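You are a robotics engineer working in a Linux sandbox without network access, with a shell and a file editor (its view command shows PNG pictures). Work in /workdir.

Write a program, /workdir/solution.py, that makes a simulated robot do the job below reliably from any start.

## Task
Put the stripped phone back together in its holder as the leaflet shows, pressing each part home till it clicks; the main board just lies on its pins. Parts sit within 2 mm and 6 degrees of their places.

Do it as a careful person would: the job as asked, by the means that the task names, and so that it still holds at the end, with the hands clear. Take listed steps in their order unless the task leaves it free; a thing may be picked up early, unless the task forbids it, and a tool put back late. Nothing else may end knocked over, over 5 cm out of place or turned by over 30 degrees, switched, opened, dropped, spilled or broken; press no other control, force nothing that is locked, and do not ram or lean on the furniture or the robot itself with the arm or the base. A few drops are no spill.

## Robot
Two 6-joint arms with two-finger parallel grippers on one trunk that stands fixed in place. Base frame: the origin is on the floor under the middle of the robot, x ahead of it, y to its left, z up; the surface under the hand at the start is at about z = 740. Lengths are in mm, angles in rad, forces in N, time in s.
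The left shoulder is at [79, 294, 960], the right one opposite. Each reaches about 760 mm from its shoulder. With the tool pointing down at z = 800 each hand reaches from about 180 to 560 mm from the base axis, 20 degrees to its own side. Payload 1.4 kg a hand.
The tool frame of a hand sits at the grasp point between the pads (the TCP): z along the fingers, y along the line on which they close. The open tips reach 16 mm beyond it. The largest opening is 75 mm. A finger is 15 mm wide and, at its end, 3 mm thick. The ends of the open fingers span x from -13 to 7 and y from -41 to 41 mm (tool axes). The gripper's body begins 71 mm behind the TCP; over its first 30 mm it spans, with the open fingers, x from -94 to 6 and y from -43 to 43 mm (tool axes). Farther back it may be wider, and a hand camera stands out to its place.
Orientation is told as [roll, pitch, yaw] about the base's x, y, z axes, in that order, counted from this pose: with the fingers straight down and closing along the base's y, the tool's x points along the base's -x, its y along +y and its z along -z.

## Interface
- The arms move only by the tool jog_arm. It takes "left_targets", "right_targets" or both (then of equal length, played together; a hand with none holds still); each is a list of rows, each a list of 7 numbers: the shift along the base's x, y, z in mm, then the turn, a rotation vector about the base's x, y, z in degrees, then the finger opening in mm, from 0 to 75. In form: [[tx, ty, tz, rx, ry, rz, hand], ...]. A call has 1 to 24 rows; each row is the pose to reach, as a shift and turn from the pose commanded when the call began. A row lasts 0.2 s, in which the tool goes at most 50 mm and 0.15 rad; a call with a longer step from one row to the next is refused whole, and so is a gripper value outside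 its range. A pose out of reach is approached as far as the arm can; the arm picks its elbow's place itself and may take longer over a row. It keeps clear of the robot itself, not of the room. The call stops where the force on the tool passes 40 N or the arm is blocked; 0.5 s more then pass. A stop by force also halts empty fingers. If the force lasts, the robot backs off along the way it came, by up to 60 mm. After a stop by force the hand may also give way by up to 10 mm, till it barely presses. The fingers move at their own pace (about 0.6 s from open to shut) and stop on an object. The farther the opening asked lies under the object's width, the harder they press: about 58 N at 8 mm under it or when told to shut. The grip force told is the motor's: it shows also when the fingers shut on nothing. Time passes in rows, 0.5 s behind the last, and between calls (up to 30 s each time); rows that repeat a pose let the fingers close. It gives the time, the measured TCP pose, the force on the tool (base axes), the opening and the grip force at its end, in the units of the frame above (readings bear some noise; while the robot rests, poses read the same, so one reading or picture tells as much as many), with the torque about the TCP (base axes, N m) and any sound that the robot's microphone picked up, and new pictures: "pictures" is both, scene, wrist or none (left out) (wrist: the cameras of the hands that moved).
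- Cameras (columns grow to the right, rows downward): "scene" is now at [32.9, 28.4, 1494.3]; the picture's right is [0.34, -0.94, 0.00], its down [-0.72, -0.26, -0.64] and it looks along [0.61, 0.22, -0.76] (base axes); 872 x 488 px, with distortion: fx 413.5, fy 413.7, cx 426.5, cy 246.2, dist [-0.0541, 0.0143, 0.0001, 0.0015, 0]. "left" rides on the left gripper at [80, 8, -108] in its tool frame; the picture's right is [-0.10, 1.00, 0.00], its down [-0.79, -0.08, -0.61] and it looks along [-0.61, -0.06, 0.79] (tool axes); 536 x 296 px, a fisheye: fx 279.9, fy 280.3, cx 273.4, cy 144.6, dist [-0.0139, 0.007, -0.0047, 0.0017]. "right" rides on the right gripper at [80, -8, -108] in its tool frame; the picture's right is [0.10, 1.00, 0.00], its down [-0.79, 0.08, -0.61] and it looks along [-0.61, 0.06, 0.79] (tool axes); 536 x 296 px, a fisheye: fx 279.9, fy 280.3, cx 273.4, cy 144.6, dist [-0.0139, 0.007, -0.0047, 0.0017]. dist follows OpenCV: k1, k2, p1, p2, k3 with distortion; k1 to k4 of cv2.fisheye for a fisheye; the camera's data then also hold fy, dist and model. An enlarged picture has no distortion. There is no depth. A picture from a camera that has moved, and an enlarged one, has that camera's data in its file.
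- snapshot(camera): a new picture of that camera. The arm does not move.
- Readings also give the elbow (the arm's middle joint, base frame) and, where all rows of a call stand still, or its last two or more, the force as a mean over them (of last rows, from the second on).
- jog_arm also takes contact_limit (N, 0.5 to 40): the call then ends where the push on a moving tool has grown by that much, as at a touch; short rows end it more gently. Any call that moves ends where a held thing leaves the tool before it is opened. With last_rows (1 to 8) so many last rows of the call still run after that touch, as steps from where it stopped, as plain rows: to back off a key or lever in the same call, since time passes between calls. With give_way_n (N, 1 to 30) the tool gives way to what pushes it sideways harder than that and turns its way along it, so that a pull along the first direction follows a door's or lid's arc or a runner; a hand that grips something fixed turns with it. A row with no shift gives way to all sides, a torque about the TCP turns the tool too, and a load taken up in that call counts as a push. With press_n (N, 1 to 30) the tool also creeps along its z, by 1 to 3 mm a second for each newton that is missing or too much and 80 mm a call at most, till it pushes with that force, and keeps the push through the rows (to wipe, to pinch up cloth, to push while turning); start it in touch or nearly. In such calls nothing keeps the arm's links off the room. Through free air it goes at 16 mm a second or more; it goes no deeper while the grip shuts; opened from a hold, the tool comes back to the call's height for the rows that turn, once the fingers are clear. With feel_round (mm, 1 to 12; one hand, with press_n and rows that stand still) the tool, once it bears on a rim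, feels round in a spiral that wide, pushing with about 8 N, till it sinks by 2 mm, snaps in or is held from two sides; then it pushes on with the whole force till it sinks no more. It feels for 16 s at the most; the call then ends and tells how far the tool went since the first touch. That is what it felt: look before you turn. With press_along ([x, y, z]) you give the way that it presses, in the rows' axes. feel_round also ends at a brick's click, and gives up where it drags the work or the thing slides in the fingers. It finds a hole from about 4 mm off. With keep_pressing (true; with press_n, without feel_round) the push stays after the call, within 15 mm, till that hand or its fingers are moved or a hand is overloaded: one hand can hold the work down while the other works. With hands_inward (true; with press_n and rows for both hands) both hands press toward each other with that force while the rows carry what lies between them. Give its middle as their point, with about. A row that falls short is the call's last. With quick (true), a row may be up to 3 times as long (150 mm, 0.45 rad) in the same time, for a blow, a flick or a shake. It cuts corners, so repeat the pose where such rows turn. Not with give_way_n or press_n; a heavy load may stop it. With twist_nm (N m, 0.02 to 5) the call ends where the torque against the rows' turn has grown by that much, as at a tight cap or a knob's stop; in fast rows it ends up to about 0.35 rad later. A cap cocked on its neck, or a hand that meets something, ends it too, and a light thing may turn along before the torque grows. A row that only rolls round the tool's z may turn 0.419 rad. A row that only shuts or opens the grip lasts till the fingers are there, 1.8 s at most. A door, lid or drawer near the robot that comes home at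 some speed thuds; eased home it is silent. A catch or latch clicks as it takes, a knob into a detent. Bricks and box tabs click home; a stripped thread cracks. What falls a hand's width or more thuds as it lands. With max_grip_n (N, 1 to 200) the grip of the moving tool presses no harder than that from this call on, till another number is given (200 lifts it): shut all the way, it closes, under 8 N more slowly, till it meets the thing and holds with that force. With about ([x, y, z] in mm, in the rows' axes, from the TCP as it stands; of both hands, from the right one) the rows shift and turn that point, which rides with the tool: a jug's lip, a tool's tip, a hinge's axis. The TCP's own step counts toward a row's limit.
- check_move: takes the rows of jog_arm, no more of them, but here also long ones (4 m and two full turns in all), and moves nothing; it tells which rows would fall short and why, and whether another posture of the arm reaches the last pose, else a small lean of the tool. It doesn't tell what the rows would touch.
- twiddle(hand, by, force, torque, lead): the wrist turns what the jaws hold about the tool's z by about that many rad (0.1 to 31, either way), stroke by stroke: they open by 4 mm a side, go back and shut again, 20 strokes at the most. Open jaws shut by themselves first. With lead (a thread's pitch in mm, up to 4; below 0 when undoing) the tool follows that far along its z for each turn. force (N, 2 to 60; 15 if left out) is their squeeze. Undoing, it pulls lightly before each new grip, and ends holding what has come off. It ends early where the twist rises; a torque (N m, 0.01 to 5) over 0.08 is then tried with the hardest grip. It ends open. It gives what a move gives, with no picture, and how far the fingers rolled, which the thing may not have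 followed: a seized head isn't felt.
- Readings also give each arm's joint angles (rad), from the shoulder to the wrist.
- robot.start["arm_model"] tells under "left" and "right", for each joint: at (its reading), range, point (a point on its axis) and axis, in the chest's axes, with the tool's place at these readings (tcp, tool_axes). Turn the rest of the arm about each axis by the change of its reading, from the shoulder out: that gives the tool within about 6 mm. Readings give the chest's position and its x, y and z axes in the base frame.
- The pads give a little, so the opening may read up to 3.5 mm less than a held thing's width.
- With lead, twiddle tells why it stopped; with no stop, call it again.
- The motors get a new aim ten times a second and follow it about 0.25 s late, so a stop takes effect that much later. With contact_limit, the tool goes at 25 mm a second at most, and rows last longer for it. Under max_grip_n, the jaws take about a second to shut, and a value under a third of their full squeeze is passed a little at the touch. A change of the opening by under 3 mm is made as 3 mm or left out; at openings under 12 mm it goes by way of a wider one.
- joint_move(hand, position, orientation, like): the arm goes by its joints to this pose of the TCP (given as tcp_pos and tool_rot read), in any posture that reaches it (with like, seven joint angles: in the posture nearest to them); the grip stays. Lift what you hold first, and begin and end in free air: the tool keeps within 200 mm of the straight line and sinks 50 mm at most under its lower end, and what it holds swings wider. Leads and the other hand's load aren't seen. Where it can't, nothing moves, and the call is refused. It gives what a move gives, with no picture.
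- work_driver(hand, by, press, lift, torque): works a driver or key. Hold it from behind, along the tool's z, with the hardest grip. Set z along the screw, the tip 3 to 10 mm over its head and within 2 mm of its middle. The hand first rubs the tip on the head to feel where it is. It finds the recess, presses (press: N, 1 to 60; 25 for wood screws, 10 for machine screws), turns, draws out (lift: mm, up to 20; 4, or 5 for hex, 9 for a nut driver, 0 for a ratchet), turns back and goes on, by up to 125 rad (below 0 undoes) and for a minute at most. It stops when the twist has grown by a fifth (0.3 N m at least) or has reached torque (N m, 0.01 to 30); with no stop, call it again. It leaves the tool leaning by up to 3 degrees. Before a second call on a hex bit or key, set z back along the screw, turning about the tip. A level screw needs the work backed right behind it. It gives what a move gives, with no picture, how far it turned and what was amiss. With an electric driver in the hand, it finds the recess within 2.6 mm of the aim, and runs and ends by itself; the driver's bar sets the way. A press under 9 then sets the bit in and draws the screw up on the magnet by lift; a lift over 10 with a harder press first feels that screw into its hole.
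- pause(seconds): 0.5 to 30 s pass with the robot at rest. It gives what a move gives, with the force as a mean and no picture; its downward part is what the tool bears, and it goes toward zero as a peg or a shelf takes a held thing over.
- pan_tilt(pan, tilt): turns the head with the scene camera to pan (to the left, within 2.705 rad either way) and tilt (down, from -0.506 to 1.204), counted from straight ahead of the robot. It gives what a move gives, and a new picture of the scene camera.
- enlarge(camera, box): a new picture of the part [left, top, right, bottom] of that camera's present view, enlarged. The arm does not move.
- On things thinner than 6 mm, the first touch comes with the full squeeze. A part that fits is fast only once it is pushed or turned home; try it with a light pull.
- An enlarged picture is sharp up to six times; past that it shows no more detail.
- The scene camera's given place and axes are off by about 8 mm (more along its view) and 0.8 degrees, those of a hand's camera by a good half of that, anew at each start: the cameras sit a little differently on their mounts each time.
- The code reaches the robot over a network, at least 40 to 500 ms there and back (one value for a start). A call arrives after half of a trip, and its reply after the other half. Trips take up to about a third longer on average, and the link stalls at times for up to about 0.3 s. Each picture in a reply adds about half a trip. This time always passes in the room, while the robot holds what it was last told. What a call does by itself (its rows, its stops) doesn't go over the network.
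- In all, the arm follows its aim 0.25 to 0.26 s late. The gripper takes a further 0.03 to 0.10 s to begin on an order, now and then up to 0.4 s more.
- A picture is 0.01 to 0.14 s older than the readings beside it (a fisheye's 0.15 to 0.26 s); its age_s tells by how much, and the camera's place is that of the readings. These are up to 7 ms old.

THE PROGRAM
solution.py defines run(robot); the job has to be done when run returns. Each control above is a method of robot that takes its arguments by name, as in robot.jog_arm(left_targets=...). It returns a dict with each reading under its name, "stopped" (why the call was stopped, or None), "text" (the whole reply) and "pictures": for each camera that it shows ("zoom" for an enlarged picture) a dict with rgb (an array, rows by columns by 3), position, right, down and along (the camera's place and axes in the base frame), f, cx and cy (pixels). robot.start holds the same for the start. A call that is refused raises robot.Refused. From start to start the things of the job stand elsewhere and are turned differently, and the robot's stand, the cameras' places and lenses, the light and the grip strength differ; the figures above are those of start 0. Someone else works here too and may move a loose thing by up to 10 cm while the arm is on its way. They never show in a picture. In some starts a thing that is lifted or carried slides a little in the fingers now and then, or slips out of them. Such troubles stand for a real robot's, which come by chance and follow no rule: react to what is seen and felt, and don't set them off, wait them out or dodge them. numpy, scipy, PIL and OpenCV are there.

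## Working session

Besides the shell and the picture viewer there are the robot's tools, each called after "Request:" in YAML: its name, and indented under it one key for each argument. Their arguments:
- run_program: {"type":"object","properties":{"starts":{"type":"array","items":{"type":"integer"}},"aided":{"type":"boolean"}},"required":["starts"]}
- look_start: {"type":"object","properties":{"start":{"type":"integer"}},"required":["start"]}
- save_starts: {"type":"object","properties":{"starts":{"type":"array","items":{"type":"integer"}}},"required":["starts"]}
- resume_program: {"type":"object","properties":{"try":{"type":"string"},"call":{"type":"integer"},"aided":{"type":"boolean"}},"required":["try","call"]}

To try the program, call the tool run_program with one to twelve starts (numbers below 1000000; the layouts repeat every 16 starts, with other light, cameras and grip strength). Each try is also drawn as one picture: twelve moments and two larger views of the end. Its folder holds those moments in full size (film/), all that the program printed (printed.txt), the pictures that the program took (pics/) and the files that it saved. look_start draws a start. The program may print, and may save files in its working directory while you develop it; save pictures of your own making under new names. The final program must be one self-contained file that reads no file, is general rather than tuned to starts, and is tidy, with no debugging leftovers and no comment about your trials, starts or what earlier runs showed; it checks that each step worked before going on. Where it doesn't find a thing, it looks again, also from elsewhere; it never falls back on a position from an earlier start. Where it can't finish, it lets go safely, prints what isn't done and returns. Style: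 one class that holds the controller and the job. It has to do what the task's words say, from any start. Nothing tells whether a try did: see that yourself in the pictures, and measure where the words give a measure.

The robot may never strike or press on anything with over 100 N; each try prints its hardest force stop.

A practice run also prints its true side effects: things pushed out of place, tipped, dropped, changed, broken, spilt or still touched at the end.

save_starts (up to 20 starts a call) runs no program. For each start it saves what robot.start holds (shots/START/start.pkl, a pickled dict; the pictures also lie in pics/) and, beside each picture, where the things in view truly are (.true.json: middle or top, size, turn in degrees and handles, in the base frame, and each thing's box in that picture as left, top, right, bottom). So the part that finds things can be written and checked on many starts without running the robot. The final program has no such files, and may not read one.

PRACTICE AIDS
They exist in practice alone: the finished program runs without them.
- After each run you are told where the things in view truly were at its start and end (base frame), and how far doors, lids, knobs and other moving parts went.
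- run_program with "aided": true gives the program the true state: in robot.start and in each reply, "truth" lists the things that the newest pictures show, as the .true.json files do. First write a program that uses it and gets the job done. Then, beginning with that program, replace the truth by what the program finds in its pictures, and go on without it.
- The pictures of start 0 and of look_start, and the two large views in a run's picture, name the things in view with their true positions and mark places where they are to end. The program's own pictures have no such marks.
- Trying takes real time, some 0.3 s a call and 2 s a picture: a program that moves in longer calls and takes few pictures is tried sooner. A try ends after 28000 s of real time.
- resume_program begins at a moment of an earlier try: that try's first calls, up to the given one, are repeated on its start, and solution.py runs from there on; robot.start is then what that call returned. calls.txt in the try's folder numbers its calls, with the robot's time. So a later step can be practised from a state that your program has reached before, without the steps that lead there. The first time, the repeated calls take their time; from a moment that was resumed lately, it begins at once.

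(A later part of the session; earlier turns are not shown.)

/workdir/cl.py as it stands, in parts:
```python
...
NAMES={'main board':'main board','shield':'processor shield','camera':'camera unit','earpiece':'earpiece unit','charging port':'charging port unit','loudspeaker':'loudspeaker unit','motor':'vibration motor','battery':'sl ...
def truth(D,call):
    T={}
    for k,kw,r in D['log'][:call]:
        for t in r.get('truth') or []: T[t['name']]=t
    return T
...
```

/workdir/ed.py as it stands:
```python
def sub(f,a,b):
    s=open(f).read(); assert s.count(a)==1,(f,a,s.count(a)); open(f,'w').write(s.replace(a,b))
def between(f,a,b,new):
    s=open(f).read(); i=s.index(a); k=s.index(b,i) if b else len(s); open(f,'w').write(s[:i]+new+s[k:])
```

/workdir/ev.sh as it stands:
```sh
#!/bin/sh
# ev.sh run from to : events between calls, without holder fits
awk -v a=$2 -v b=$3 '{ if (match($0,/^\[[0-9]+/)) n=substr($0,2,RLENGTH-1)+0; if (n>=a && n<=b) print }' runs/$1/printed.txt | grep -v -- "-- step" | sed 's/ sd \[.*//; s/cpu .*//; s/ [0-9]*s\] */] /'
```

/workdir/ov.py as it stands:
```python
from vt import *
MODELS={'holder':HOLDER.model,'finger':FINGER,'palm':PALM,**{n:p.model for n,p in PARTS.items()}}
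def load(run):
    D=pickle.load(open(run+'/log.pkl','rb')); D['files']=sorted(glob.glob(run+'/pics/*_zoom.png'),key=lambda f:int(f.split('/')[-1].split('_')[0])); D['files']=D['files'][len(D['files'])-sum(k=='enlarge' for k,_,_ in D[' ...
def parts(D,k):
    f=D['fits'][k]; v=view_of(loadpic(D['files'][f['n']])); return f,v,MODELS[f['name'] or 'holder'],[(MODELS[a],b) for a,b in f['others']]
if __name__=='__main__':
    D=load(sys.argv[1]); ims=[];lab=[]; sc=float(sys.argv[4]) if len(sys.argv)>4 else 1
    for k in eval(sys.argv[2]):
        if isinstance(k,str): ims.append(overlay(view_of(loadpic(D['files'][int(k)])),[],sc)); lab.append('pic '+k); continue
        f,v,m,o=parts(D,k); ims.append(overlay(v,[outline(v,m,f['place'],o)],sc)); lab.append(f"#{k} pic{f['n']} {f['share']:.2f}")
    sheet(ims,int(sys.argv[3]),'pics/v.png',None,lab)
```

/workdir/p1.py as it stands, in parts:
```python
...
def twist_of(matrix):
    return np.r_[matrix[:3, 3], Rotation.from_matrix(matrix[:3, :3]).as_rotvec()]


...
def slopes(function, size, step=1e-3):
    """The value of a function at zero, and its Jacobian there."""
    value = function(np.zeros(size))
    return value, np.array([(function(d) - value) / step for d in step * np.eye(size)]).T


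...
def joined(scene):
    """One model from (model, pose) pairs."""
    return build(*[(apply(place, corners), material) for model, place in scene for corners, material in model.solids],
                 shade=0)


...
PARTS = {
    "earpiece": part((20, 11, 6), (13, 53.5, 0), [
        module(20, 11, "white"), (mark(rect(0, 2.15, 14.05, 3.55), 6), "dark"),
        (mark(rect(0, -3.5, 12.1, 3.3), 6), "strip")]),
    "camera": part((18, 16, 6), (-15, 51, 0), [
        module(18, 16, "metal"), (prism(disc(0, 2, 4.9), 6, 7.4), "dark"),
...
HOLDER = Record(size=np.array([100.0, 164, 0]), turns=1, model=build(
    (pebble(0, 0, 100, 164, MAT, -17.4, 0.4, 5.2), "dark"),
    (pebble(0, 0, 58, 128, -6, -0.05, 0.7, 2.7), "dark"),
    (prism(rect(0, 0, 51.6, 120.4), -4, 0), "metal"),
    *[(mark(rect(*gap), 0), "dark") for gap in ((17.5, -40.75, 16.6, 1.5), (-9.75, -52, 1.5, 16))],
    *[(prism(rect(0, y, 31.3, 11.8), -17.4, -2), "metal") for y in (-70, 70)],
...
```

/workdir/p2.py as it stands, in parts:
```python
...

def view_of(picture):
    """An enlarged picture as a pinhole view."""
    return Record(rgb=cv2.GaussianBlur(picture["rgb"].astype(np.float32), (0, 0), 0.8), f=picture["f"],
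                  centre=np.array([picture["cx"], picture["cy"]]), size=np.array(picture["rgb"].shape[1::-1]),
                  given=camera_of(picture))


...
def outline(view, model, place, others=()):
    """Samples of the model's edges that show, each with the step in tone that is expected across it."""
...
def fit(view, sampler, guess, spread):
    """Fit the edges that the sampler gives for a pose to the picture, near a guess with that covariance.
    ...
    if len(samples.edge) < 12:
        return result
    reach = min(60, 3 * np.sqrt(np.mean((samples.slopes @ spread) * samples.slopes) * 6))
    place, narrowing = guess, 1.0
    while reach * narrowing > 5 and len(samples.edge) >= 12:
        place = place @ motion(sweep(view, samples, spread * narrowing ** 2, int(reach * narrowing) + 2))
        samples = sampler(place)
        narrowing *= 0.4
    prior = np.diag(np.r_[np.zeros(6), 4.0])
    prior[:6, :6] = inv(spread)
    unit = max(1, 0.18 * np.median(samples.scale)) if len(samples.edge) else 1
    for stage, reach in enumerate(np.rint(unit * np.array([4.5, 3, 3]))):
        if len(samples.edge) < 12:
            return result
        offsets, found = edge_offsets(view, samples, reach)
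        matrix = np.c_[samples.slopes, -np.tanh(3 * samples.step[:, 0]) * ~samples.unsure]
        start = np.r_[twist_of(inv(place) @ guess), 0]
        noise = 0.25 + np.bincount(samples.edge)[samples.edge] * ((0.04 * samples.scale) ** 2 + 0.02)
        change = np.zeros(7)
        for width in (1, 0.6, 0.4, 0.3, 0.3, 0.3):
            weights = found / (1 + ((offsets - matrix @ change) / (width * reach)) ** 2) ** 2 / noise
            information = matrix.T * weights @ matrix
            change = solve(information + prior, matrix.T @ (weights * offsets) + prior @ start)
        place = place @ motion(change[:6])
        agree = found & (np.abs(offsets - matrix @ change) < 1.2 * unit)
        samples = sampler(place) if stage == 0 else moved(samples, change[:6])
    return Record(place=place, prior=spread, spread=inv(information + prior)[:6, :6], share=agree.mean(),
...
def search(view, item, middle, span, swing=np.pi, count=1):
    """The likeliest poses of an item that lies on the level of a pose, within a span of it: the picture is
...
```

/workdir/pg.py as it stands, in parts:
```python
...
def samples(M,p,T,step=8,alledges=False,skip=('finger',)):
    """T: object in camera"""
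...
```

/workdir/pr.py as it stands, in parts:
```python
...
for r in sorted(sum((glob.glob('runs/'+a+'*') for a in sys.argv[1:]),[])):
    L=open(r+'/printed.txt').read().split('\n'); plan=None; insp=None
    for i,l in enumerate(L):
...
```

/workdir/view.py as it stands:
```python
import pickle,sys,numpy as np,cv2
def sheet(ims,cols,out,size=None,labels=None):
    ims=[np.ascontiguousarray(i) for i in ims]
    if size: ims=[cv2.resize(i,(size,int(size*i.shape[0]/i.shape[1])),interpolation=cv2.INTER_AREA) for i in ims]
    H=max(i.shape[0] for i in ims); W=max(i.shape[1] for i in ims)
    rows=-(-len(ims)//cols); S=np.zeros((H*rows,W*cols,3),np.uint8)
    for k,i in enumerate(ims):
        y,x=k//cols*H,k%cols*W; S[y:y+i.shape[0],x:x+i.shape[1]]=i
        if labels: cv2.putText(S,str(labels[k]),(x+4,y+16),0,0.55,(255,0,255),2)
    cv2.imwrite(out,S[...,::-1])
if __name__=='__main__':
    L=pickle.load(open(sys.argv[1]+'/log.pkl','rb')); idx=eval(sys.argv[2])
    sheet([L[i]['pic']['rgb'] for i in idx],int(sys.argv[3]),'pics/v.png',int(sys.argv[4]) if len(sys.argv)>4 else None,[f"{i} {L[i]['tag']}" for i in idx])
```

```bash
cd /workdir; cat x4.py; cat cl.py
```

```text
def run(robot):
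    job = Dev(robot)
    try:
        view, holder = job.overview()
        job.extra.append(holder)
        for x in (-135, 135):
            scale = job.reading['pictures']['scene']['f'] / holder[2, 3]
            scene = view_of(job.reading['pictures']['scene'])
            job.enlarge('scene', project(scene, apply(holder, [x, 0, STAND])), 380 * scale, 215 * scale)
    finally:
        job.save()
# tones per material in the overviews, relative to the mat
from ov import *
import collections
NAMES={'main board':'main board','shield':'processor shield','camera':'camera unit','earpiece':'earpiece unit','charging port':'charging port unit','loudspeaker':'loudspeaker unit','motor':'vibration motor','battery':'slim battery','back cover':'back cover'}
def truth(D,call):
    T={}
    for k,kw,r in D['log'][:call]:
        for t in r.get('truth') or []: T[t['name']]=t
    return T
def true_places(T):
    fr=T['clamped phone frame']['centre'] if 'clamped phone frame' in T else None
    F=pose(530.3,fr[1] if fr else -25,776.5,-np.pi/2)
    return {n:inv(F)@pose(*T[m]['centre'][:2],T[m]['foot_top_z'][0],np.radians(T[m]['yaw'])) for n,m in NAMES.items() if m in T}
def overviews(pattern):
    for run in sorted(sum((glob.glob('runs/'+p) for p in pattern),[])):
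        D=load(run); f=D['fits'][0]; T=truth(D,f['call'])
        if len(T)<9: continue
        P=true_places(T)
        if abs(P['motor'][0,3]+105)>20: P={n:pose(x=-50)@p for n,p in P.items()}
        yield run,D,view_of(loadpic(D['files'][0])),f['place'],P
if __name__=='__main__':
    A=collections.defaultdict(list)
    for run,D,v,H,P in overviews(['022_*','024_*','025_*']):
        scene=[(PARTS[n].model,H@p) for n,p in P.items()]+[(HOLDER.model,H),(BENCH,H)]
        y,x=np.mgrid[140:420:1.5,60:820:1.5]; rays=np.c_[(np.c_[x.ravel(),y.ravel()]-v.centre)/v.f,np.ones(x.size)]
        met=render(scene,rays); seen=tones(pixels(v.rgb,np.dstack([x,y]))).reshape(-1,3)
        key=(met.pair*1000+met.material*10+(met.shade>0.3)).reshape(x.shape).astype(np.float32)
        core=(cv2.erode(key,np.ones((3,3)))==cv2.dilate(key,np.ones((3,3)))).ravel()
        mat=(met.pair==10)&(met.solid==0); cast=np.median(seen[mat],0)-TONES[0]
        A['cast'].append(cast); A['mat sd'].append(seen[mat&core].std(0))
        A['table'].append(np.median(seen[(met.pair==10)&(met.solid==1)],0)-cast)
        for k in np.unique(key.ravel()[core]):
            s=core&(key.ravel()==k); k=int(k)
            if s.sum()>3 and 0<=k<10000: A[(list(P)+['holder'])[k//1000],MATERIALS[k%1000//10],k%10].append(np.median(seen[s]-met.tone[s],0)-cast)
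    for k,a in A.items():
        if len(a)>8: print(*([k] if isinstance(k,str) else k),len(a),np.mean(a,0),np.std(a,0),np.min(a,0)[0].round(2),np.max(a,0)[0].round(2))
    print(TONES[0])
```

```bash
cd /workdir && cat tr.py; cat vt.py; ./ev.sh 024_start16 0 200 | head -150
```

```text
# tr.py run a b word: truth of a thing per call
import pickle,sys
D=pickle.load(open('runs/'+sys.argv[1]+'/log.pkl','rb')); c0=min(D['cks']); last=None
for i in range(int(sys.argv[2]),int(sys.argv[3])+1):
    k,kw,r=D['log'][i-1-c0]
    t=[(x['centre'],x['yaw'],x.get('tilt'),x['foot_top_z']) for x in r.get('truth') or [] if any(w in x['name'] for w in sys.argv[4:])]
    if t and t!=last: print(i,k,*t); last=t
exec(open('p1.py').read()+open('p2.py').read())
import pickle,sys,time,json,glob
from view import sheet
np.set_printoptions(precision=2,suppress=True,linewidth=200)
def loadrun(run):
    L=pickle.load(open(run+'/log.pkl','rb')); F=sorted(glob.glob(run+'/pics/*_zoom.png'),key=lambda f:int(f.split('/')[-1].split('_')[0]))
    for l in L:
        if 'n' in l: l['file']=F[l['n']]
    return [l for l in L if 'n' in l]
def loadpic(f):
    p={k:(np.array(v) if isinstance(v,list) else v) for k,v in json.load(open(f[:-4]+'.json')).items()}; p['rgb']=cv2.imread(f)[...,::-1].copy(); return p
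def overlay(v,Ss,scale=1.0,g=0.7):
    a=cv2.resize((255*(v.rgb.clip(0,255)/255.)**g).astype(np.uint8),None,fx=scale,fy=scale,interpolation=cv2.INTER_CUBIC)
    for S in Ss:
        if not len(S.spots): continue
        un=max(1,.18*np.median(S.scale)); o,f=edge_offsets(v,S,round(3*un)); o/=un
        for u,ok in zip(S.spots,f&(np.abs(o)<1.3)): cv2.circle(a,tuple(np.round(((u+.5)*scale-.5)*16).astype(int)),14,(0,255,0) if ok else (255,0,0),-1,cv2.LINE_AA,4)
    return a
def sd(*v): return np.diag(np.square(v))
def toolT(st,h):
    T=np.eye(4); T[:3,:3]=Rotation.from_euler('xyz',st[h+'_tool_rot']).as_matrix()@np.diag([-1.,1,-1]); T[:3,3]=st[h+'_tcp_pos']; return T
TF=pose(530,-25,776,-np.pi/2)
TR={'main board':(464,155,-80,754),'shield':(535,80,-58,754),'camera':(595,80,-108,754),'earpiece':(600,-130,-78,754),'charging port':(540,-133,-160,754),'loudspeaker':(480,-130,-65,754),'motor':(475,80,-90,754),'battery':(560,-210,-106,754),'back cover':(578,165,-90,746)}
def TP(n): x,y,a,z=TR[n]; return pose(x,y,z,np.radians(a))
[4] fit#0 H 0.88 376 [-0.5 -19.0 23.7 0.6 0.5 0.1]
[10] fit#1 H 0.89 815 [5.6 -0.8 -18.5 -1.1 -0.3 -2.6]
[13] fit#2 H 0.90 562 [-2.3 3.7 1.1 -0.2 0.9 -0.1]
[16] fit#3 H 0.96 571 [-1.0 0.8 0.5 -0.1 0.3 0.2]
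[16] CALIBRATED [542.39 -21.58 788.64  -1.57] [-12, -15, -18, -3, 7, 43] [0.7 -0.6 -0.5 0.1 -0.2 0.0]
[24] fit#4 H 0.95 609 [-1.1 2.8 -12.1 0.4 0.6 -0.6]
[27] fit#5 H 0.88 558 [-0.9 1.5 1.8 0.6 -0.1 -0.2]
[30] fit#6 H 0.92 599 [-1.5 1.5 0.3 0.2 0.1 -0.0]
[30] CALIBRATED [534.45 -34.41 781.66  -1.59] [-22, -15, 11, 4, 2, 0] [0.4 0.5 -0.2 -0.1 -0.1 -0.1]
[30] PLAN earpiece right 0 30 0.71 from [104.6 69.8 -22.5 0.0 -0.0 15.0] to [13.0 53.5 0.0 0.0 0.0 0.0] 
[33] fit#7 earpiece 1.00 175 [0.2 0.7 -0.6 -0.0 -0.2 -3.0]
[33] lined 0 [-0.3 6.5 21.0 2.0 0.3 2.7]
[39] lined 6 [0.6 -1.7 0.9 -0.4 0.6 0.1]
[41] gripped [(19.3, 7.4), (18.9, 21.1)] [0.5 -1.4 1.1 -0.3 0.6 0.2]
[44] fit#8 H 0.70 303 [1.8 1.8 1.3 0.1 0.0 -0.1]
[44] fit#9 earpiece 0.95 147 [-0.1 1.3 0.7 1.1 -0.1 0.2]
[44] seen [-7.7 1.8 12.3 2.1 0.7 1.1] (true [584.0, -30.0, 793.0] -88.00 2 [789.0, 796.0])
[52] lined 8 [-1.8 1.0 3.7 1.5 -0.8 0.7]
[53] fit#10 H 0.82 293 [-1.1 -0.9 -0.2 -0.1 0.0 0.1]
[53] fit#11 earpiece 1.00 147 [-0.0 -0.6 0.4 -0.2 0.8 0.0]
[53] seen [-0.6 1.2 6.9 1.4 0.0 0.6] (true [585.0, -38.0, 787.0] -89.00 1 [784.0, 790.0])
[53] lined 0 [-0.6 1.2 4.4 1.4 0.0 0.6]
[54] down [0.4 0.2 0.1 0.9 -0.4 0.6] [-5.0, -2.2, 6.9]
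[56] fit#12 H 0.78 305 [0.6 1.2 0.2 -0.1 -0.0 -0.1]
[56] fit#13 earpiece 1.00 119 [-0.0 0.1 0.0 -0.1 0.3 -0.0]
[56] seen [0.0 0.2 1.4 1.0 0.1 0.6] (true [584.0, -38.0, 781.0] -89.00 1 [778.0, 784.0])
[61] fit#14 H 0.62 275 [0.1 -0.3 0.1 0.1 -0.0 0.0]
[61] fit#15 earpiece 0.99 109 [-0.1 0.0 0.3 0.0 -0.0 -0.1]
[61] INSPECTED [0.0 0.3 1.3 0.0 -0.0 0.5] (0.34 1.29) (true [584.0, -38.0, 781.0] -89.00 0 [778.0, 784.0])
[69] lined 7 [-2.4 2.2 11.2 2.2 1.8 -6.1]
[70] down [-0.6 -0.8 -0.6 1.2 1.1 -6.1] [-9.7, -4.6, 5.2]
[71] HEARD snap
[71] force [-8.25, -4.39, 17.49] [0, 128, 57, 47, -31, 1]
[73] PLAN camera left 0 38 0.94 from [-104.6 64.6 -22.5 0.0 -0.0 -22.5] to [-15.0 51.0 0.0 0.0 0.0 0.0] 
[78] fit#16 camera 0.93 163 [-1.0 0.0 -2.6 -0.6 0.2 4.0]
[82] lined 4 [-0.4 4.4 13.5 2.2 -1.2 -1.3]
[88] lined 6 [-0.7 -0.1 0.7 0.9 -0.5 -0.2]
[90] gripped [(17.2, 8.6), (17.0, 17.8)] [-0.8 -0.1 0.8 0.9 -0.5 -0.2]
[93] fit#17 H 0.80 332 [-0.1 0.7 1.2 0.2 -0.2 0.0]
[93] fit#18 camera 0.90 118 [-0.1 -0.6 0.6 -0.2 0.6 0.1]
[93] seen [1.8 -1.5 11.0 -0.9 0.1 -0.6] (true [579.0, -12.0, 792.0] -91.00 0 [788.0, 796.0])
[98] lined 5 [1.4 1.1 7.1 -0.3 0.2 -0.0]
[99] fit#19 H 0.86 316 [0.2 0.3 0.2 -0.0 0.0 0.0]
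[99] fit#20 camera 0.91 115 [-0.0 -0.4 0.1 -0.1 0.0 -0.0]
[99] seen [1.2 0.5 9.5 -0.4 0.2 -0.1] (true [582.0, -11.0, 790.0] -90.00 0 [786.0, 794.0])
[104] lined 5 [0.5 0.5 3.6 -0.4 -0.1 1.2]
[105] down [-0.2 -0.7 0.1 -0.7 0.5 1.0] [-2.6, 2.8, 6.6]
[107] fit#21 H 0.89 319 [0.1 -0.4 0.0 -0.1 0.1 -0.0]
[107] fit#22 camera 0.91 89 [0.0 -0.1 0.1 -1.2 -0.3 -0.2]
[107] seen [0.2 -0.1 1.4 -1.8 -0.1 0.7] (true [581.0, -10.0, 782.0] -89.00 1 [778.0, 786.0])
[112] fit#23 H 0.90 315 [0.6 -0.3 0.1 0.1 -0.1 0.0]
[112] fit#24 camera 0.87 112 [-0.1 0.5 0.2 -1.0 0.2 -1.3]
[112] INSPECTED [0.1 0.4 1.2 -1.0 0.2 -0.6] (0.46 1.41) (true [581.0, -10.0, 782.0] -91.00 0 [778.0, 786.0])
[117] lined 4 [1.4 2.4 10.3 1.2 0.7 -2.9]
[118] down [0.6 1.6 -0.6 0.8 1.3 -3.0] [-5.0, 3.4, 5.2]
[119] HEARD snap
[119] force [-9.56, 6.21, 18.48] [-2, 130, 68, 61, -55, 11]
[121] PLAN charging port right 0 10 0.25 from [107.7 9.3 -22.5 0.0 0.0 -67.5] to [0.0 -52.0 0.0 0.0 0.0 0.0] 
[126] fit#25 charging port 0.92 167 [-0.0 0.3 -1.2 0.2 0.0 -2.3]
[128] lined 2 [-6.7 -0.7 18.9 -0.5 1.9 1.1]
[133] lined 5 [1.3 -1.1 0.4 2.1 0.9 0.4]
[135] gripped [(15.5, 7.5), (14.9, 20.2)] [1.5 -1.2 0.3 2.1 0.9 0.4]
[138] fit#26 H 0.80 430 [-0.8 -0.6 0.5 0.1 -0.0 0.0]
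[138] fit#27 charging port 0.83 153 [0.1 -0.5 0.5 -0.7 -0.8 0.1]
[138] seen [0.5 4.0 14.5 -1.8 -0.3 -0.5] (true [482.0, -25.0, 794.0] -91.00 1 [791.0, 797.0])
[141] lined 3 [-1.0 1.8 8.0 -1.3 -1.4 -2.7]
[142] fit#28 H 0.83 384 [-0.1 -0.1 0.2 -0.0 -0.1 0.1]
[142] fit#29 charging port 0.71 153 [-0.0 -0.1 0.2 -0.2 -0.2 -0.1]
[142] seen [-1.0 1.8 10.5 -1.5 -1.5 -2.8] (true [480.0, -24.0, 790.0] -93.00 2 [787.0, 793.0])
[150] lined 8 [-0.8 1.7 4.7 -1.3 -1.3 0.6]
[151] down [1.0 -0.9 0.2 -2.3 -1.8 0.6] [-7.0, -3.8, 6.5]
[153] fit#30 H 0.84 272 [0.6 0.1 -0.3 -0.1 -0.1 -0.1]
[153] fit#31 charging port 0.72 137 [0.0 0.1 -0.0 -0.1 -0.1 0.0]
[153] seen [0.1 -0.3 1.9 -2.1 -1.7 0.8] (true [478.0, -25.0, 781.0] -89.00 2 [778.0, 785.0])
[157] fit#32 H 0.73 419 [0.4 0.2 0.1 -0.1 -0.0 0.0]
[157] fit#33 charging port 0.72 185 [-0.1 0.2 0.7 -1.2 0.5 -0.2]
[157] INSPECTED [-0.1 -0.1 1.7 -1.2 0.5 0.6] (0.17 1.96) (true [478.0, -25.0, 781.0] -90.00 0 [778.0, 784.0])
[160] lined 2 [-1.7 2.0 8.4 3.2 -0.5 -4.6]
[161] down [-0.4 -0.8 -0.7 2.3 -1.2 -4.5] [-9.5, -5.3, 5.6]
[162] HEARD snap
[162] force [-3.26, -2.15, 16.92] [0, 119, 39, -2, 7, 2]
[164] PLAN motor left 75 -18 -0.02 from [-104.4 -55.8 -22.5 0.0 0.0 0.0] to [-17.5 -52.0 0.0 0.0 0.0 0.0] 
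[168] fit#34 motor 0.93 100 [0.4 -2.2 -0.6 -0.1 0.1 0.1]
[172] lined 4 [5.6 1.3 11.1 -0.6 -1.9 0.1]
[175] lined 3 [0.4 -1.1 -0.1 0.5 -1.5 0.5]
[177] gripped [(11.1, 6.4), (10.5, 20.2)] [0.4 -1.0 -0.1 0.5 -1.5 0.6]
[180] fit#35 H 0.83 435 [0.6 -0.4 0.2 -0.1 -0.3 -0.3]
[180] fit#36 motor 0.97 79 [-1.7 0.3 0.1 -0.7 0.5 0.0]
[180] seen [-1.2 2.8 14.8 0.7 -0.2 -0.0] (true [481.0, -6.0, 794.0] -91.00 1 [791.0, 797.0])
[183] lined 3 [-0.1 2.3 5.5 0.4 -0.5 -0.2]
[184] fit#37 H 0.81 419 [0.6 0.0 -0.1 -0.0 -0.1 -0.0]
[184] fit#38 motor 0.97 80 [0.0 -0.0 0.1 0.1 -0.2 -0.0]
[184] seen [-0.6 2.3 8.2 0.5 -0.5 -0.2] (true [481.0, -7.0, 787.0] -91.00 1 [784.0, 791.0])
[189] lined 5 [0.5 1.8 4.9 -0.4 -0.6 1.0]
[190] down [0.9 -1.7 1.4 -1.6 -1.1 1.0] [-4.4, 3.0, 7.0]
[192] fit#39 H 0.83 357 [1.1 -1.2 -0.2 -0.0 -0.1 -0.1]
[192] fit#40 motor 0.95 81 [-0.0 0.0 -0.2 -0.2 0.2 -0.0]
[192] seen [0.4 -0.3 2.3 -1.8 -1.0 1.2] (true [478.0, -8.0, 782.0] -89.00 2 [778.0, 785.0])
[196] fit#41 H 0.76 655 [-1.7 1.3 0.6 0.1 -0.0 0.1]
[196] fit#42 motor 0.92 104 [-0.3 -0.1 0.8 -0.3 0.4 -0.0]
[196] INSPECTED [0.1 -0.4 1.8 -0.3 0.4 1.2] (0.41 1.89) (true [478.0, -8.0, 781.0] -108.00 0 [778.0, 784.0])
[200] lined 3 [1.7 3.2 10.3 1.5 -1.3 -1.0]
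```

```bash
cd /workdir && cp p2.py p2_v6.py && python3 - <<'E'
from ed import *
sub('p2.py',"""    prior = np.diag(np.r_[np.zeros(6), 4.0])
""","""    prior = np.diag(np.r_[np.zeros(6), 4.0, 1 / SWELL[0] ** 2])
""")
sub('p2.py',"""        matrix = np.c_[samples.slopes, -np.tanh(3 * samples.step[:, 0]) * ~samples.unsure]
        start = np.r_[twist_of(inv(place) @ guess), 0]
""","""        outward = samples.points - samples.points.mean(0)
        matrix = np.c_[samples.slopes, -np.tanh(3 * samples.step[:, 0]) * ~samples.unsure,
                       (samples.slopes[:, :3] * outward).sum(1) / norm(outward, axis=1).mean()]
        start = np.r_[twist_of(inv(place) @ guess), 0, 0]
""")
sub('p2.py',"change = np.zeros(7)","change = np.zeros(8)")
sub('p2.py',"def view_of(picture):","SWELL = [0.1]\n\n\ndef view_of(picture):")
E
cat > td.py <<'E'
# seen offsets at touch-down, for parts truly in their pocket
from ov import *
from cl import NAMES,truth
import re,collections
JM={}
def jm(done):
    if done not in JM: JM[done]=joined([(HOLDER.model,np.eye(4))]+[(PARTS[n].model,PARTS[n].seat) for n in done])
    return JM[done]
def cases(pats):
  for run in sorted(sum((glob.glob('runs/'+p) for p in pats),[])):
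    D=load(run); L=open(run+'/printed.txt').read().splitlines(); first=None; down=False; cur=None; cnt=collections.Counter()
    for i,l in enumerate(L):
        if 'gripped' in l: first=None; down=False
        if '  down' in l: down=True
        if 'INSPECTED' in l or 'lined' in l: down=False
        m=re.search(r'fit#(\d+) (\D+) [01]\.',l)
        if not m: continue
        k=int(m[1]); f=D['fits'][k]
        if not f['name'] or D['fits'][k-1]['n']!=f['n'] or D['fits'][k-1]['name']: continue
        if first is None: first=f
        if down and i+1<len(L) and '  seen' in L[i+1]:
            down=False; T=truth(D,f['call']); t=T[NAMES[f['name']]]; fr=[x for n,x in T.items() if 'frame' in n or 'holder' in n]
            cnt[f['name']]+=1
            if cnt[f['name']]<=4: yield run,D,k,first,t,fr
if __name__=='__main__':
  names=sys.argv[2].split(',')
  for run,D,k,first,t,fr in cases(sys.argv[1].split(',')):
    f,v,m,o=parts(D,k); h,_,hm,ho=parts(D,k-1); name=f['name']
    if not any(n in name for n in names): continue
    seat=PARTS[name].seat; out=[]
    def show(H,P):
        e=inv(seat)@inv(H)@P; eye=(inv(seat)@inv(H))[:3,3]; ray=(e[:3,3]-eye); ray/=-ray[2]
        s=e[:3,3]+ray*np.clip(e[2,3]-1.5,-2.5,2.5)
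        return f"{e[0,3]:5.1f}{e[1,3]:5.1f}{e[2,3]:5.1f} >{s[0]:5.1f}{s[1]:5.1f}"
    out.append(show(h['place'],f['place']))
    done=tuple(list(PARTS)[:list(PARTS).index(name)]); J=jm(done)
    others=[(MODELS[a],b) for a,b in h['others'] if a not in done]
    for sw in (1e-3,0.1):
        SWELL[0]=sw
        H=fit(v,lambda p:outline(v,J,p,others),h['guess'],h['prior'])
        P=fit(v,lambda p:outline(v,m,p,o),first['guess'],f['prior'])
        out.append(show(H.place,P.place)+f' {H.share:.2f} {H.count} {P.share:.2f}')
    print(run[9:],k,name[:4],' | '.join(out),'T',t['centre'],t.get('tilt'),t['foot_top_z'][0],flush=True)
E
(python3 td.py '024_*' loud > /tmp/a.txt &  python3 td.py '024_*' port,motor,shield > /tmp/b.txt; wait); cat /tmp/a.txt; sort -k3,3 -s /tmp/b.txt
```

```text
start20 49 loud   1.0  0.5  3.0 >  0.0  0.4 |  -0.1  0.1  1.5 > -0.1  0.1 0.85 337 0.81 |  -0.4  0.0  0.9 > -0.1  0.0 0.85 333 0.86 T [479.0, -43.0, 782.0] 3 778.0
start20 53 loud   0.7  0.3  2.7 > -0.0  0.2 |  -0.4  0.1  1.2 > -0.2  0.1 0.88 311 0.84 |  -0.4  0.1  0.9 > -0.0  0.1 0.88 311 0.91 T [479.0, -43.0, 782.0] 2 778.0
start26 115 loud   2.0  0.5  4.4 >  0.6  0.2 |   0.5  0.2  2.3 >  0.0  0.1 0.88 276 0.96 |   0.3  0.1  2.0 > -0.0  0.1 0.86 284 0.96 T [480.0, -43.0, 782.0] 2 778.0
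start26 123 loud   1.6  0.6  4.6 >  0.2  0.4 |   0.7  0.4  2.9 > -0.0  0.3 0.86 276 0.89 |   0.4  0.3  2.2 > -0.0  0.2 0.86 276 0.90 T [480.0, -43.0, 781.0] 2 778.0
start26 127 loud  -1.1  1.0  5.3 > -2.5  0.7 |  -2.0  0.8  3.8 > -3.3  0.6 0.90 327 0.95 |  -2.0  0.8  3.7 > -3.3  0.6 0.90 324 0.94 T [480.0, -41.0, 783.0] 1 780.0
start26 131 loud   2.7  0.4  5.4 >  1.3  0.2 |   0.2 -0.1  1.7 >  0.1 -0.1 0.85 270 0.97 |   0.1 -0.1  1.8 > -0.0 -0.1 0.84 271 0.97 T [479.0, -43.0, 781.0] 1 778.0
start30 72 loud  -0.0 -0.3  2.5 > -0.4 -0.4 |   0.1 -0.2  2.6 > -0.3 -0.3 0.84 281 0.98 |  -0.3 -0.2  1.8 > -0.4 -0.3 0.84 281 0.98 T [479.0, -92.0, 782.0] 2 778.0
start31 121 loud   0.9  0.5  2.6 >  0.1  0.4 |   0.6  0.2  2.2 >  0.1  0.2 0.87 325 0.99 |  -0.0  0.2  1.3 >  0.1  0.2 0.87 325 1.00 T [480.0, -43.0, 782.0] 4 778.0
start31 125 loud   1.5  0.5  3.4 >  0.2  0.4 |   0.6  0.2  2.1 >  0.1  0.2 0.85 307 0.98 |   0.1  0.2  1.4 >  0.1  0.2 0.85 312 0.99 T [479.0, -43.0, 781.0] 4 778.0
start31 129 loud   1.8  0.5  3.9 >  0.1  0.3 |   0.1  0.0  1.4 >  0.1  0.0 0.82 294 0.89 |  -0.2  0.0  1.0 >  0.2  0.1 0.81 296 0.98 T [479.0, -43.0, 781.0] 2 778.0
start31 133 loud   1.9  0.4  4.0 >  0.1  0.3 |   0.1 -0.0  1.6 > -0.0 -0.0 0.90 332 0.98 |  -0.5 -0.0  0.8 > -0.0 -0.0 0.90 335 0.99 T [479.0, -43.0, 781.0] 2 778.0
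start16 31 char   0.1 -0.3  1.9 >  0.0  0.0 |  -0.0 -0.0  1.6 > -0.0  0.0 0.85 268 0.74 |  -0.0  0.2  1.3 > -0.0  0.0 0.86 268 0.71 T [478.0, -25.0, 781.0] 2 778.0
start20 31 char   0.1 -0.5  2.1 >  0.1 -0.0 |   0.1 -0.2  1.7 >  0.1  0.0 0.74 291 0.83 |   0.1 -0.3  1.8 >  0.0  0.0 0.74 292 0.83 T [478.0, -25.0, 781.0] 0 778.0
start26 31 char  -0.2  0.0  1.3 > -0.1 -0.1 |  -0.2 -0.3  1.7 > -0.2 -0.1 0.66 299 0.92 |  -0.0 -0.5  2.1 > -0.1 -0.1 0.65 299 0.86 T [478.0, -25.0, 781.0] 1 778.0
start29 31 char   0.3 -0.2  1.8 >  0.3  0.0 |   0.3 -0.3  1.9 >  0.2 -0.0 0.74 284 0.86 |   0.2 -0.4  2.0 >  0.2 -0.0 0.73 284 0.88 T [478.0, -25.0, 781.0] 2 778.0
start30 54 char  -0.1 -0.4  2.0 > -0.1 -0.1 |  -0.1 -0.2  1.6 > -0.1 -0.1 0.66 311 0.94 |  -0.2  0.3  0.9 > -0.2 -0.1 0.66 312 0.95 T [478.0, -75.0, 782.0] 1 779.0
start31 48 char  -2.1  1.2 10.5 > -4.3  1.0 |  -3.5  1.1  9.0 > -5.6  0.9 0.92 429 0.67 |  -3.3  1.1  9.1 > -5.5  0.9 0.92 425 0.67 T [479.0, -23.0, 790.0] 38 783.0
start31 53 char  -1.7  1.8 12.5 > -3.8  1.7 |  -3.1  1.9 11.0 > -5.2  1.8 0.94 370 0.71 |  -3.0  1.8 10.9 > -5.1  1.7 0.94 370 0.77 T [480.0, -23.0, 792.0] 38 785.0
start31 58 char   0.7 -1.0  8.6 > -1.4 -1.1 |  -0.5 -1.0  7.3 > -2.7 -1.2 0.88 356 0.70 |  -0.6 -1.1  7.2 > -2.7 -1.2 0.88 356 0.72 T [477.0, -26.0, 788.0] 37 781.0
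start31 60 char  -0.6  1.8  7.3 > -2.8  1.7 |  -2.1  1.8  5.7 > -4.3  1.7 0.89 334 0.71 |  -2.0  1.7  5.7 > -4.1  1.6 0.89 334 0.71 T [480.0, -24.0, 787.0] 37 779.0
start16 40 moto   0.4 -0.3  2.3 >  0.2 -0.3 |   0.5 -0.3  2.4 >  0.3 -0.3 0.81 488 0.95 |   0.6 -0.4  2.7 >  0.3 -0.3 0.81 488 0.95 T [478.0, -8.0, 782.0] 2 778.0
start16 55 moto   0.8 -0.1  2.2 >  0.6 -0.0 |   0.8 -0.1  2.2 >  0.6 -0.0 0.85 467 0.96 |   0.8 -0.1  2.1 >  0.7 -0.0 0.85 467 0.98 T [478.0, -8.0, 781.0] 4 778.0
start16 70 moto   0.8 -0.2  2.2 >  0.6 -0.1 |   0.8 -0.2  2.3 >  0.6 -0.1 0.84 466 0.94 |   0.8 -0.2  2.2 >  0.6 -0.1 0.84 464 0.95 T [479.0, -9.0, 781.0] 4 778.0
start16 85 moto   0.7 -0.2  2.0 >  0.6 -0.1 |   0.6 -0.2  1.9 >  0.6 -0.1 0.81 522 0.97 |   0.6 -0.1  1.6 >  0.6 -0.1 0.81 522 0.97 T [479.0, -9.0, 781.0] 4 778.0
start20 40 moto  -0.7  0.0  0.1 >  0.0 -0.3 |  -0.6 -0.1  0.2 >  0.1 -0.4 0.80 443 1.00 |  -0.1 -0.2  1.0 >  0.1 -0.3 0.80 443 0.97 T [478.0, -7.0, 781.0] 1 778.0
start26 40 moto   0.8 -0.3  2.3 >  0.6 -0.2 |   0.8 -0.3  2.1 >  0.6 -0.2 0.77 491 0.96 |   0.6 -0.2  1.7 >  0.6 -0.2 0.77 492 0.96 T [478.0, -8.0, 781.0] 4 778.0
start26 55 moto   0.6 -0.3  2.0 >  0.5 -0.2 |   0.6 -0.3  2.1 >  0.5 -0.2 0.75 456 0.93 |   0.8 -0.4  2.6 >  0.5 -0.2 0.75 456 0.93 T [478.0, -8.0, 781.0] 1 778.0
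start26 70 moto   0.8 -0.2  2.1 >  0.6 -0.2 |   0.8 -0.2  2.2 >  0.6 -0.1 0.77 486 0.91 |   0.8 -0.3  2.3 >  0.6 -0.1 0.77 486 0.92 T [478.0, -8.0, 781.0] 3 778.0
start26 88 moto  -1.7  2.5 11.7 > -1.2  2.9 |  -1.8  2.5 11.6 > -1.2  2.8 0.67 353 0.86 |  -1.9  2.5 12.1 > -1.3  2.8 0.72 352 0.87 T [481.0, -6.0, 791.0] 1 788.0
start29 40 moto   0.4 -0.3  1.7 >  0.4 -0.3 |   0.5 -0.3  1.9 >  0.4 -0.3 0.81 502 0.89 |   0.6 -0.4  2.7 >  0.4 -0.3 0.81 502 0.90 T [478.0, -8.0, 781.0] 1 778.0
start29 55 moto  -0.2 -0.0  0.4 > -0.5 -0.2 |  -0.1  0.1 -0.4 > -0.6 -0.2 0.71 314 0.97 |  -0.4 -0.2  1.1 > -0.6 -0.2 0.72 314 0.97 T [478.0, -7.0, 781.0] 3 778.0
start29 70 moto   0.1  0.1 -0.2 > -0.5 -0.2 |   0.1  0.1 -0.2 > -0.5 -0.2 0.64 286 0.96 |  -0.4 -0.3  1.4 > -0.4 -0.3 0.64 287 0.94 T [478.0, -7.0, 781.0] 2 778.0
start29 85 moto  -0.0 -0.0  0.1 > -0.4 -0.3 |   0.1  0.0 -0.4 > -0.5 -0.3 0.75 289 0.97 |  -0.3 -0.2  1.0 > -0.5 -0.3 0.76 290 0.92 T [478.0, -7.0, 781.0] 1 778.0
start30 63 moto   0.2 -0.0  2.1 > -0.1 -0.0 |  -0.3 -0.1  1.0 > -0.0 -0.0 0.82 472 0.97 |  -0.6 -0.1  0.5 > -0.0 -0.1 0.81 474 0.99 T [478.0, -58.0, 783.0] 0 780.0
start31 112 moto  -0.3 -0.1  0.1 >  0.5 -0.2 |   0.2 -0.2  0.8 >  0.5 -0.2 0.75 506 0.98 |   0.4 -0.2  1.3 >  0.6 -0.2 0.75 504 0.92 T [478.0, -8.0, 782.0] 2 778.0
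start20 72 shie  -0.3  1.1  0.9 > -0.3 -0.2 |  -0.3  0.9  0.8 > -0.2 -0.5 0.81 548 0.98 |  -0.3  0.8  0.9 > -0.2 -0.5 0.81 548 0.98 T [558.0, -25.0, 784.0] 2 782.0
start20 76 shie  -0.4  1.2  0.9 > -0.4 -0.1 |  -0.4  1.2  0.8 > -0.3 -0.3 0.77 548 0.98 |  -0.4  1.1  0.8 > -0.3 -0.3 0.77 549 0.98 T [559.0, -25.0, 784.0] 2 782.0
start20 80 shie  -0.2  0.6  1.0 > -0.2 -0.4 |  -0.2  0.8  0.8 > -0.2 -0.6 0.81 536 0.98 |  -0.2  0.7  0.9 > -0.2 -0.6 0.81 536 0.98 T [558.0, -25.0, 784.0] 1 782.0
start26 199 shie  -0.3  0.5  1.4 > -0.3  0.3 |  -0.4  0.9  1.1 > -0.3  0.2 0.75 603 0.96 |  -0.4  1.2  0.9 > -0.3  0.2 0.75 603 0.95 T [560.0, -24.0, 784.0] 0 782.0
start30 91 shie   0.4  0.4  2.8 >  0.3  2.3 |   0.4  0.0  2.7 >  0.3  1.8 0.59 545 0.98 |   0.4  0.7  2.2 >  0.3  1.8 0.58 546 0.98 T [559.0, -75.0, 786.0] 2 783.0
start31 185 shie   1.4 -0.8  2.3 >  1.4  0.7 |   1.6 -2.4  1.8 >  1.6 -1.8 0.74 560 0.30 |   1.6 -2.4  1.8 >  1.6 -1.9 0.75 560 0.31 T [556.0, -27.0, 786.0] 5 783.0
start31 189 shie   0.4  1.4  1.1 >  0.4  0.6 |   0.3  0.9  1.2 >  0.3  0.3 0.71 566 0.91 |   0.3  1.1  1.1 >  0.3  0.3 0.70 566 0.91 T [559.0, -26.0, 785.0] 4 782.0
start31 193 shie  -0.5  1.0  2.5 > -0.5  2.9 |  -0.5  0.8  1.6 > -0.5  0.9 0.75 546 0.89 |  -0.5  1.1  1.4 > -0.5  0.9 0.75 546 0.89 T [559.0, -25.0, 785.0] 4 782.0
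start31 206 shie  -0.5  1.0  1.1 > -0.5  0.2 |  -0.5  0.9  0.9 > -0.4 -0.1 0.71 587 0.98 |  -0.5  0.7  1.1 > -0.4 -0.0 0.72 588 0.98 T [560.0, -25.0, 784.0] 1 782.0
```

```bash
cd /workdir && grep -H "HEARD" runs/02[0-4]*/printed.txt | sed 's/.*HEARD//' | sort | uniq -c; grep -H -B6 -A3 "HEARD pop" runs/0*/printed.txt | cut -c1-200 | head -80; grep -h PLAN runs/024*/printed.txt | sed 's/.*PLAN//; s/from.*to/to/; s/cpu.*//' | awk '{$1=$1};1' | sed 's/ [-0-9]*\.[0-9][0-9] to/ to/' | sort | uniq -c
```

```text
      1  pop
     83  snap
runs/022_start4/printed.txt-[517 836s]   seen [0.3 2.5 10.7 -6.0 0.2 -0.5] (true [561.0, -25.0, 792.0] -90.00 5 [789.0, 795.0])
runs/022_start4/printed.txt-[545 868s]   lined 28 [0.3 1.2 4.1 -5.6 0.9 -0.6]
runs/022_start4/printed.txt-[546 871s]   down [1.4 -1.4 0.3 -6.9 0.0 -0.7] [2.1, 0.3, 5.3]
runs/022_start4/printed.txt-[548 872s]     fit#104 H 0.65 344 [0.8 -0.7 -0.4 0.0 0.0 -0.1] sd [0.03 0.03 0.15]
runs/022_start4/printed.txt-[548 872s]     fit#105 main board 0.90 156 [0.0 -0.0 0.0 -0.1 0.2 0.0] sd [0.04 0.05 0.24]
runs/022_start4/printed.txt-[548 872s]   seen [0.2 0.1 1.7 -7.0 0.2 -0.5] (true [559.0, -25.0, 783.0] -90.00 6 [780.0, 786.0])
runs/022_start4/printed.txt:[549 878s] HEARD pop
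runs/022_start4/printed.txt-[554 884s]     fit#106 H 0.60 354 [-1.1 1.0 0.5 -0.0 0.2 0.0] sd [0.03 0.03 0.14]
runs/022_start4/printed.txt-[554 884s]     fit#107 main board 0.83 183 [-0.0 0.2 0.6 -9.2 0.8 0.5] sd [0.06 0.08 0.28]
runs/022_start4/printed.txt-[554 884s]   INSPECTED [0.2 0.3 1.6 -9.2 0.9 -0.1] (0.46 3.68) (true [559.0, -25.0, 783.0] -90.00 9 [779.0, 787.0])
      2 back cover left 0 26 to [0.0 0.0 0.0 0.0 0.0 0.0]
      1 back cover right 0 42 to [0.0 0.0 0.0 0.0 0.0 0.0]
      1 battery right 0 10 to [0.0 -13.0 0.0 0.0 0.0 0.0]
      1 battery right 0 14 to [0.0 -13.0 0.0 0.0 0.0 0.0]
      1 battery right 0 18 to [0.0 -13.0 0.0 0.0 0.0 0.0]
      1 camera left 0 34 to [-100.0 40.0 -30.5 0.0 0.0 0.0]
      1 camera left 0 34 to [-15.0 51.0 0.0 0.0 0.0 0.0]
      4 camera left 0 38 to [-15.0 51.0 0.0 0.0 0.0 0.0]
      1 camera right 0 34 to [-15.0 51.0 0.0 0.0 0.0 0.0]
      4 charging port right 0 10 to [0.0 -52.0 0.0 0.0 0.0 0.0]
      1 charging port right 0 2 to [0.0 -52.0 0.0 0.0 0.0 0.0]
      2 charging port right 0 6 to [0.0 -52.0 0.0 0.0 0.0 0.0]
      1 charging port right 90 18 to [0.0 -52.0 0.0 0.0 0.0 0.0]
      3 charging port right 90 6 to [0.0 -52.0 0.0 0.0 0.0 0.0]
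      3 earpiece left 0 38 to [13.0 53.5 0.0 0.0 0.0 0.0]
      8 earpiece left 0 42 to [13.0 53.5 0.0 0.0 0.0 0.0]
      3 earpiece right 0 22 to [13.0 53.5 0.0 0.0 0.0 0.0]
      3 earpiece right 0 26 to [13.0 53.5 0.0 0.0 0.0 0.0]
      4 earpiece right 0 30 to [13.0 53.5 0.0 0.0 0.0 0.0]
     14 earpiece right 0 34 to [13.0 53.5 0.0 0.0 0.0 0.0]
      1 earpiece right 0 38 to [13.0 53.5 0.0 0.0 0.0 0.0]
      1 earpiece right 270 14 to [80.0 20.0 -30.5 0.0 0.0 40.0]
      1 loudspeaker right 90 -10 to [17.5 -51.0 0.0 0.0 0.0 0.0]
      4 loudspeaker right 90 -2 to [17.5 -51.0 0.0 0.0 0.0 0.0]
      3 loudspeaker right 90 2 to [17.5 -51.0 0.0 0.0 0.0 0.0]
      3 main board left 0 34 to [0.0 28.0 2.4 0.0 0.0 0.0]
      1 main board right 0 26 to [0.0 28.0 2.4 0.0 0.0 0.0]
      8 motor left 75 -18 to [-17.5 -52.0 0.0 0.0 0.0 0.0]
      2 motor left 75 -2 to [-17.5 -52.0 0.0 0.0 0.0 0.0]
      1 motor right 105 -2 to [-17.5 -52.0 0.0 0.0 0.0 0.0]
      1 motor right 285 -10 to [-17.5 -52.0 0.0 0.0 0.0 0.0]
      4 motor right 285 -14 to [-17.5 -52.0 0.0 0.0 0.0 0.0]
      1 motor right 285 -18 to [-17.5 -52.0 0.0 0.0 0.0 0.0]
      1 motor right 90 -2 to [-17.5 -52.0 0.0 0.0 0.0 0.0]
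      4 shield left 0 34 to [0.0 28.0 4.0 0.0 0.0 0.0]
      5 shield right 0 26 to [0.0 28.0 4.0 0.0 0.0 0.0]
      3 shield right 0 30 to [0.0 28.0 4.0 0.0 0.0 0.0]
      1 shield right 0 34 to [0.0 28.0 4.0 0.0 0.0 0.0]
      2 shield right 90 38 to [0.0 28.0 4.0 0.0 0.0 0.0]
      1 shield right 90 42 to [0.0 28.0 4.0 0.0 0.0 0.0]
```

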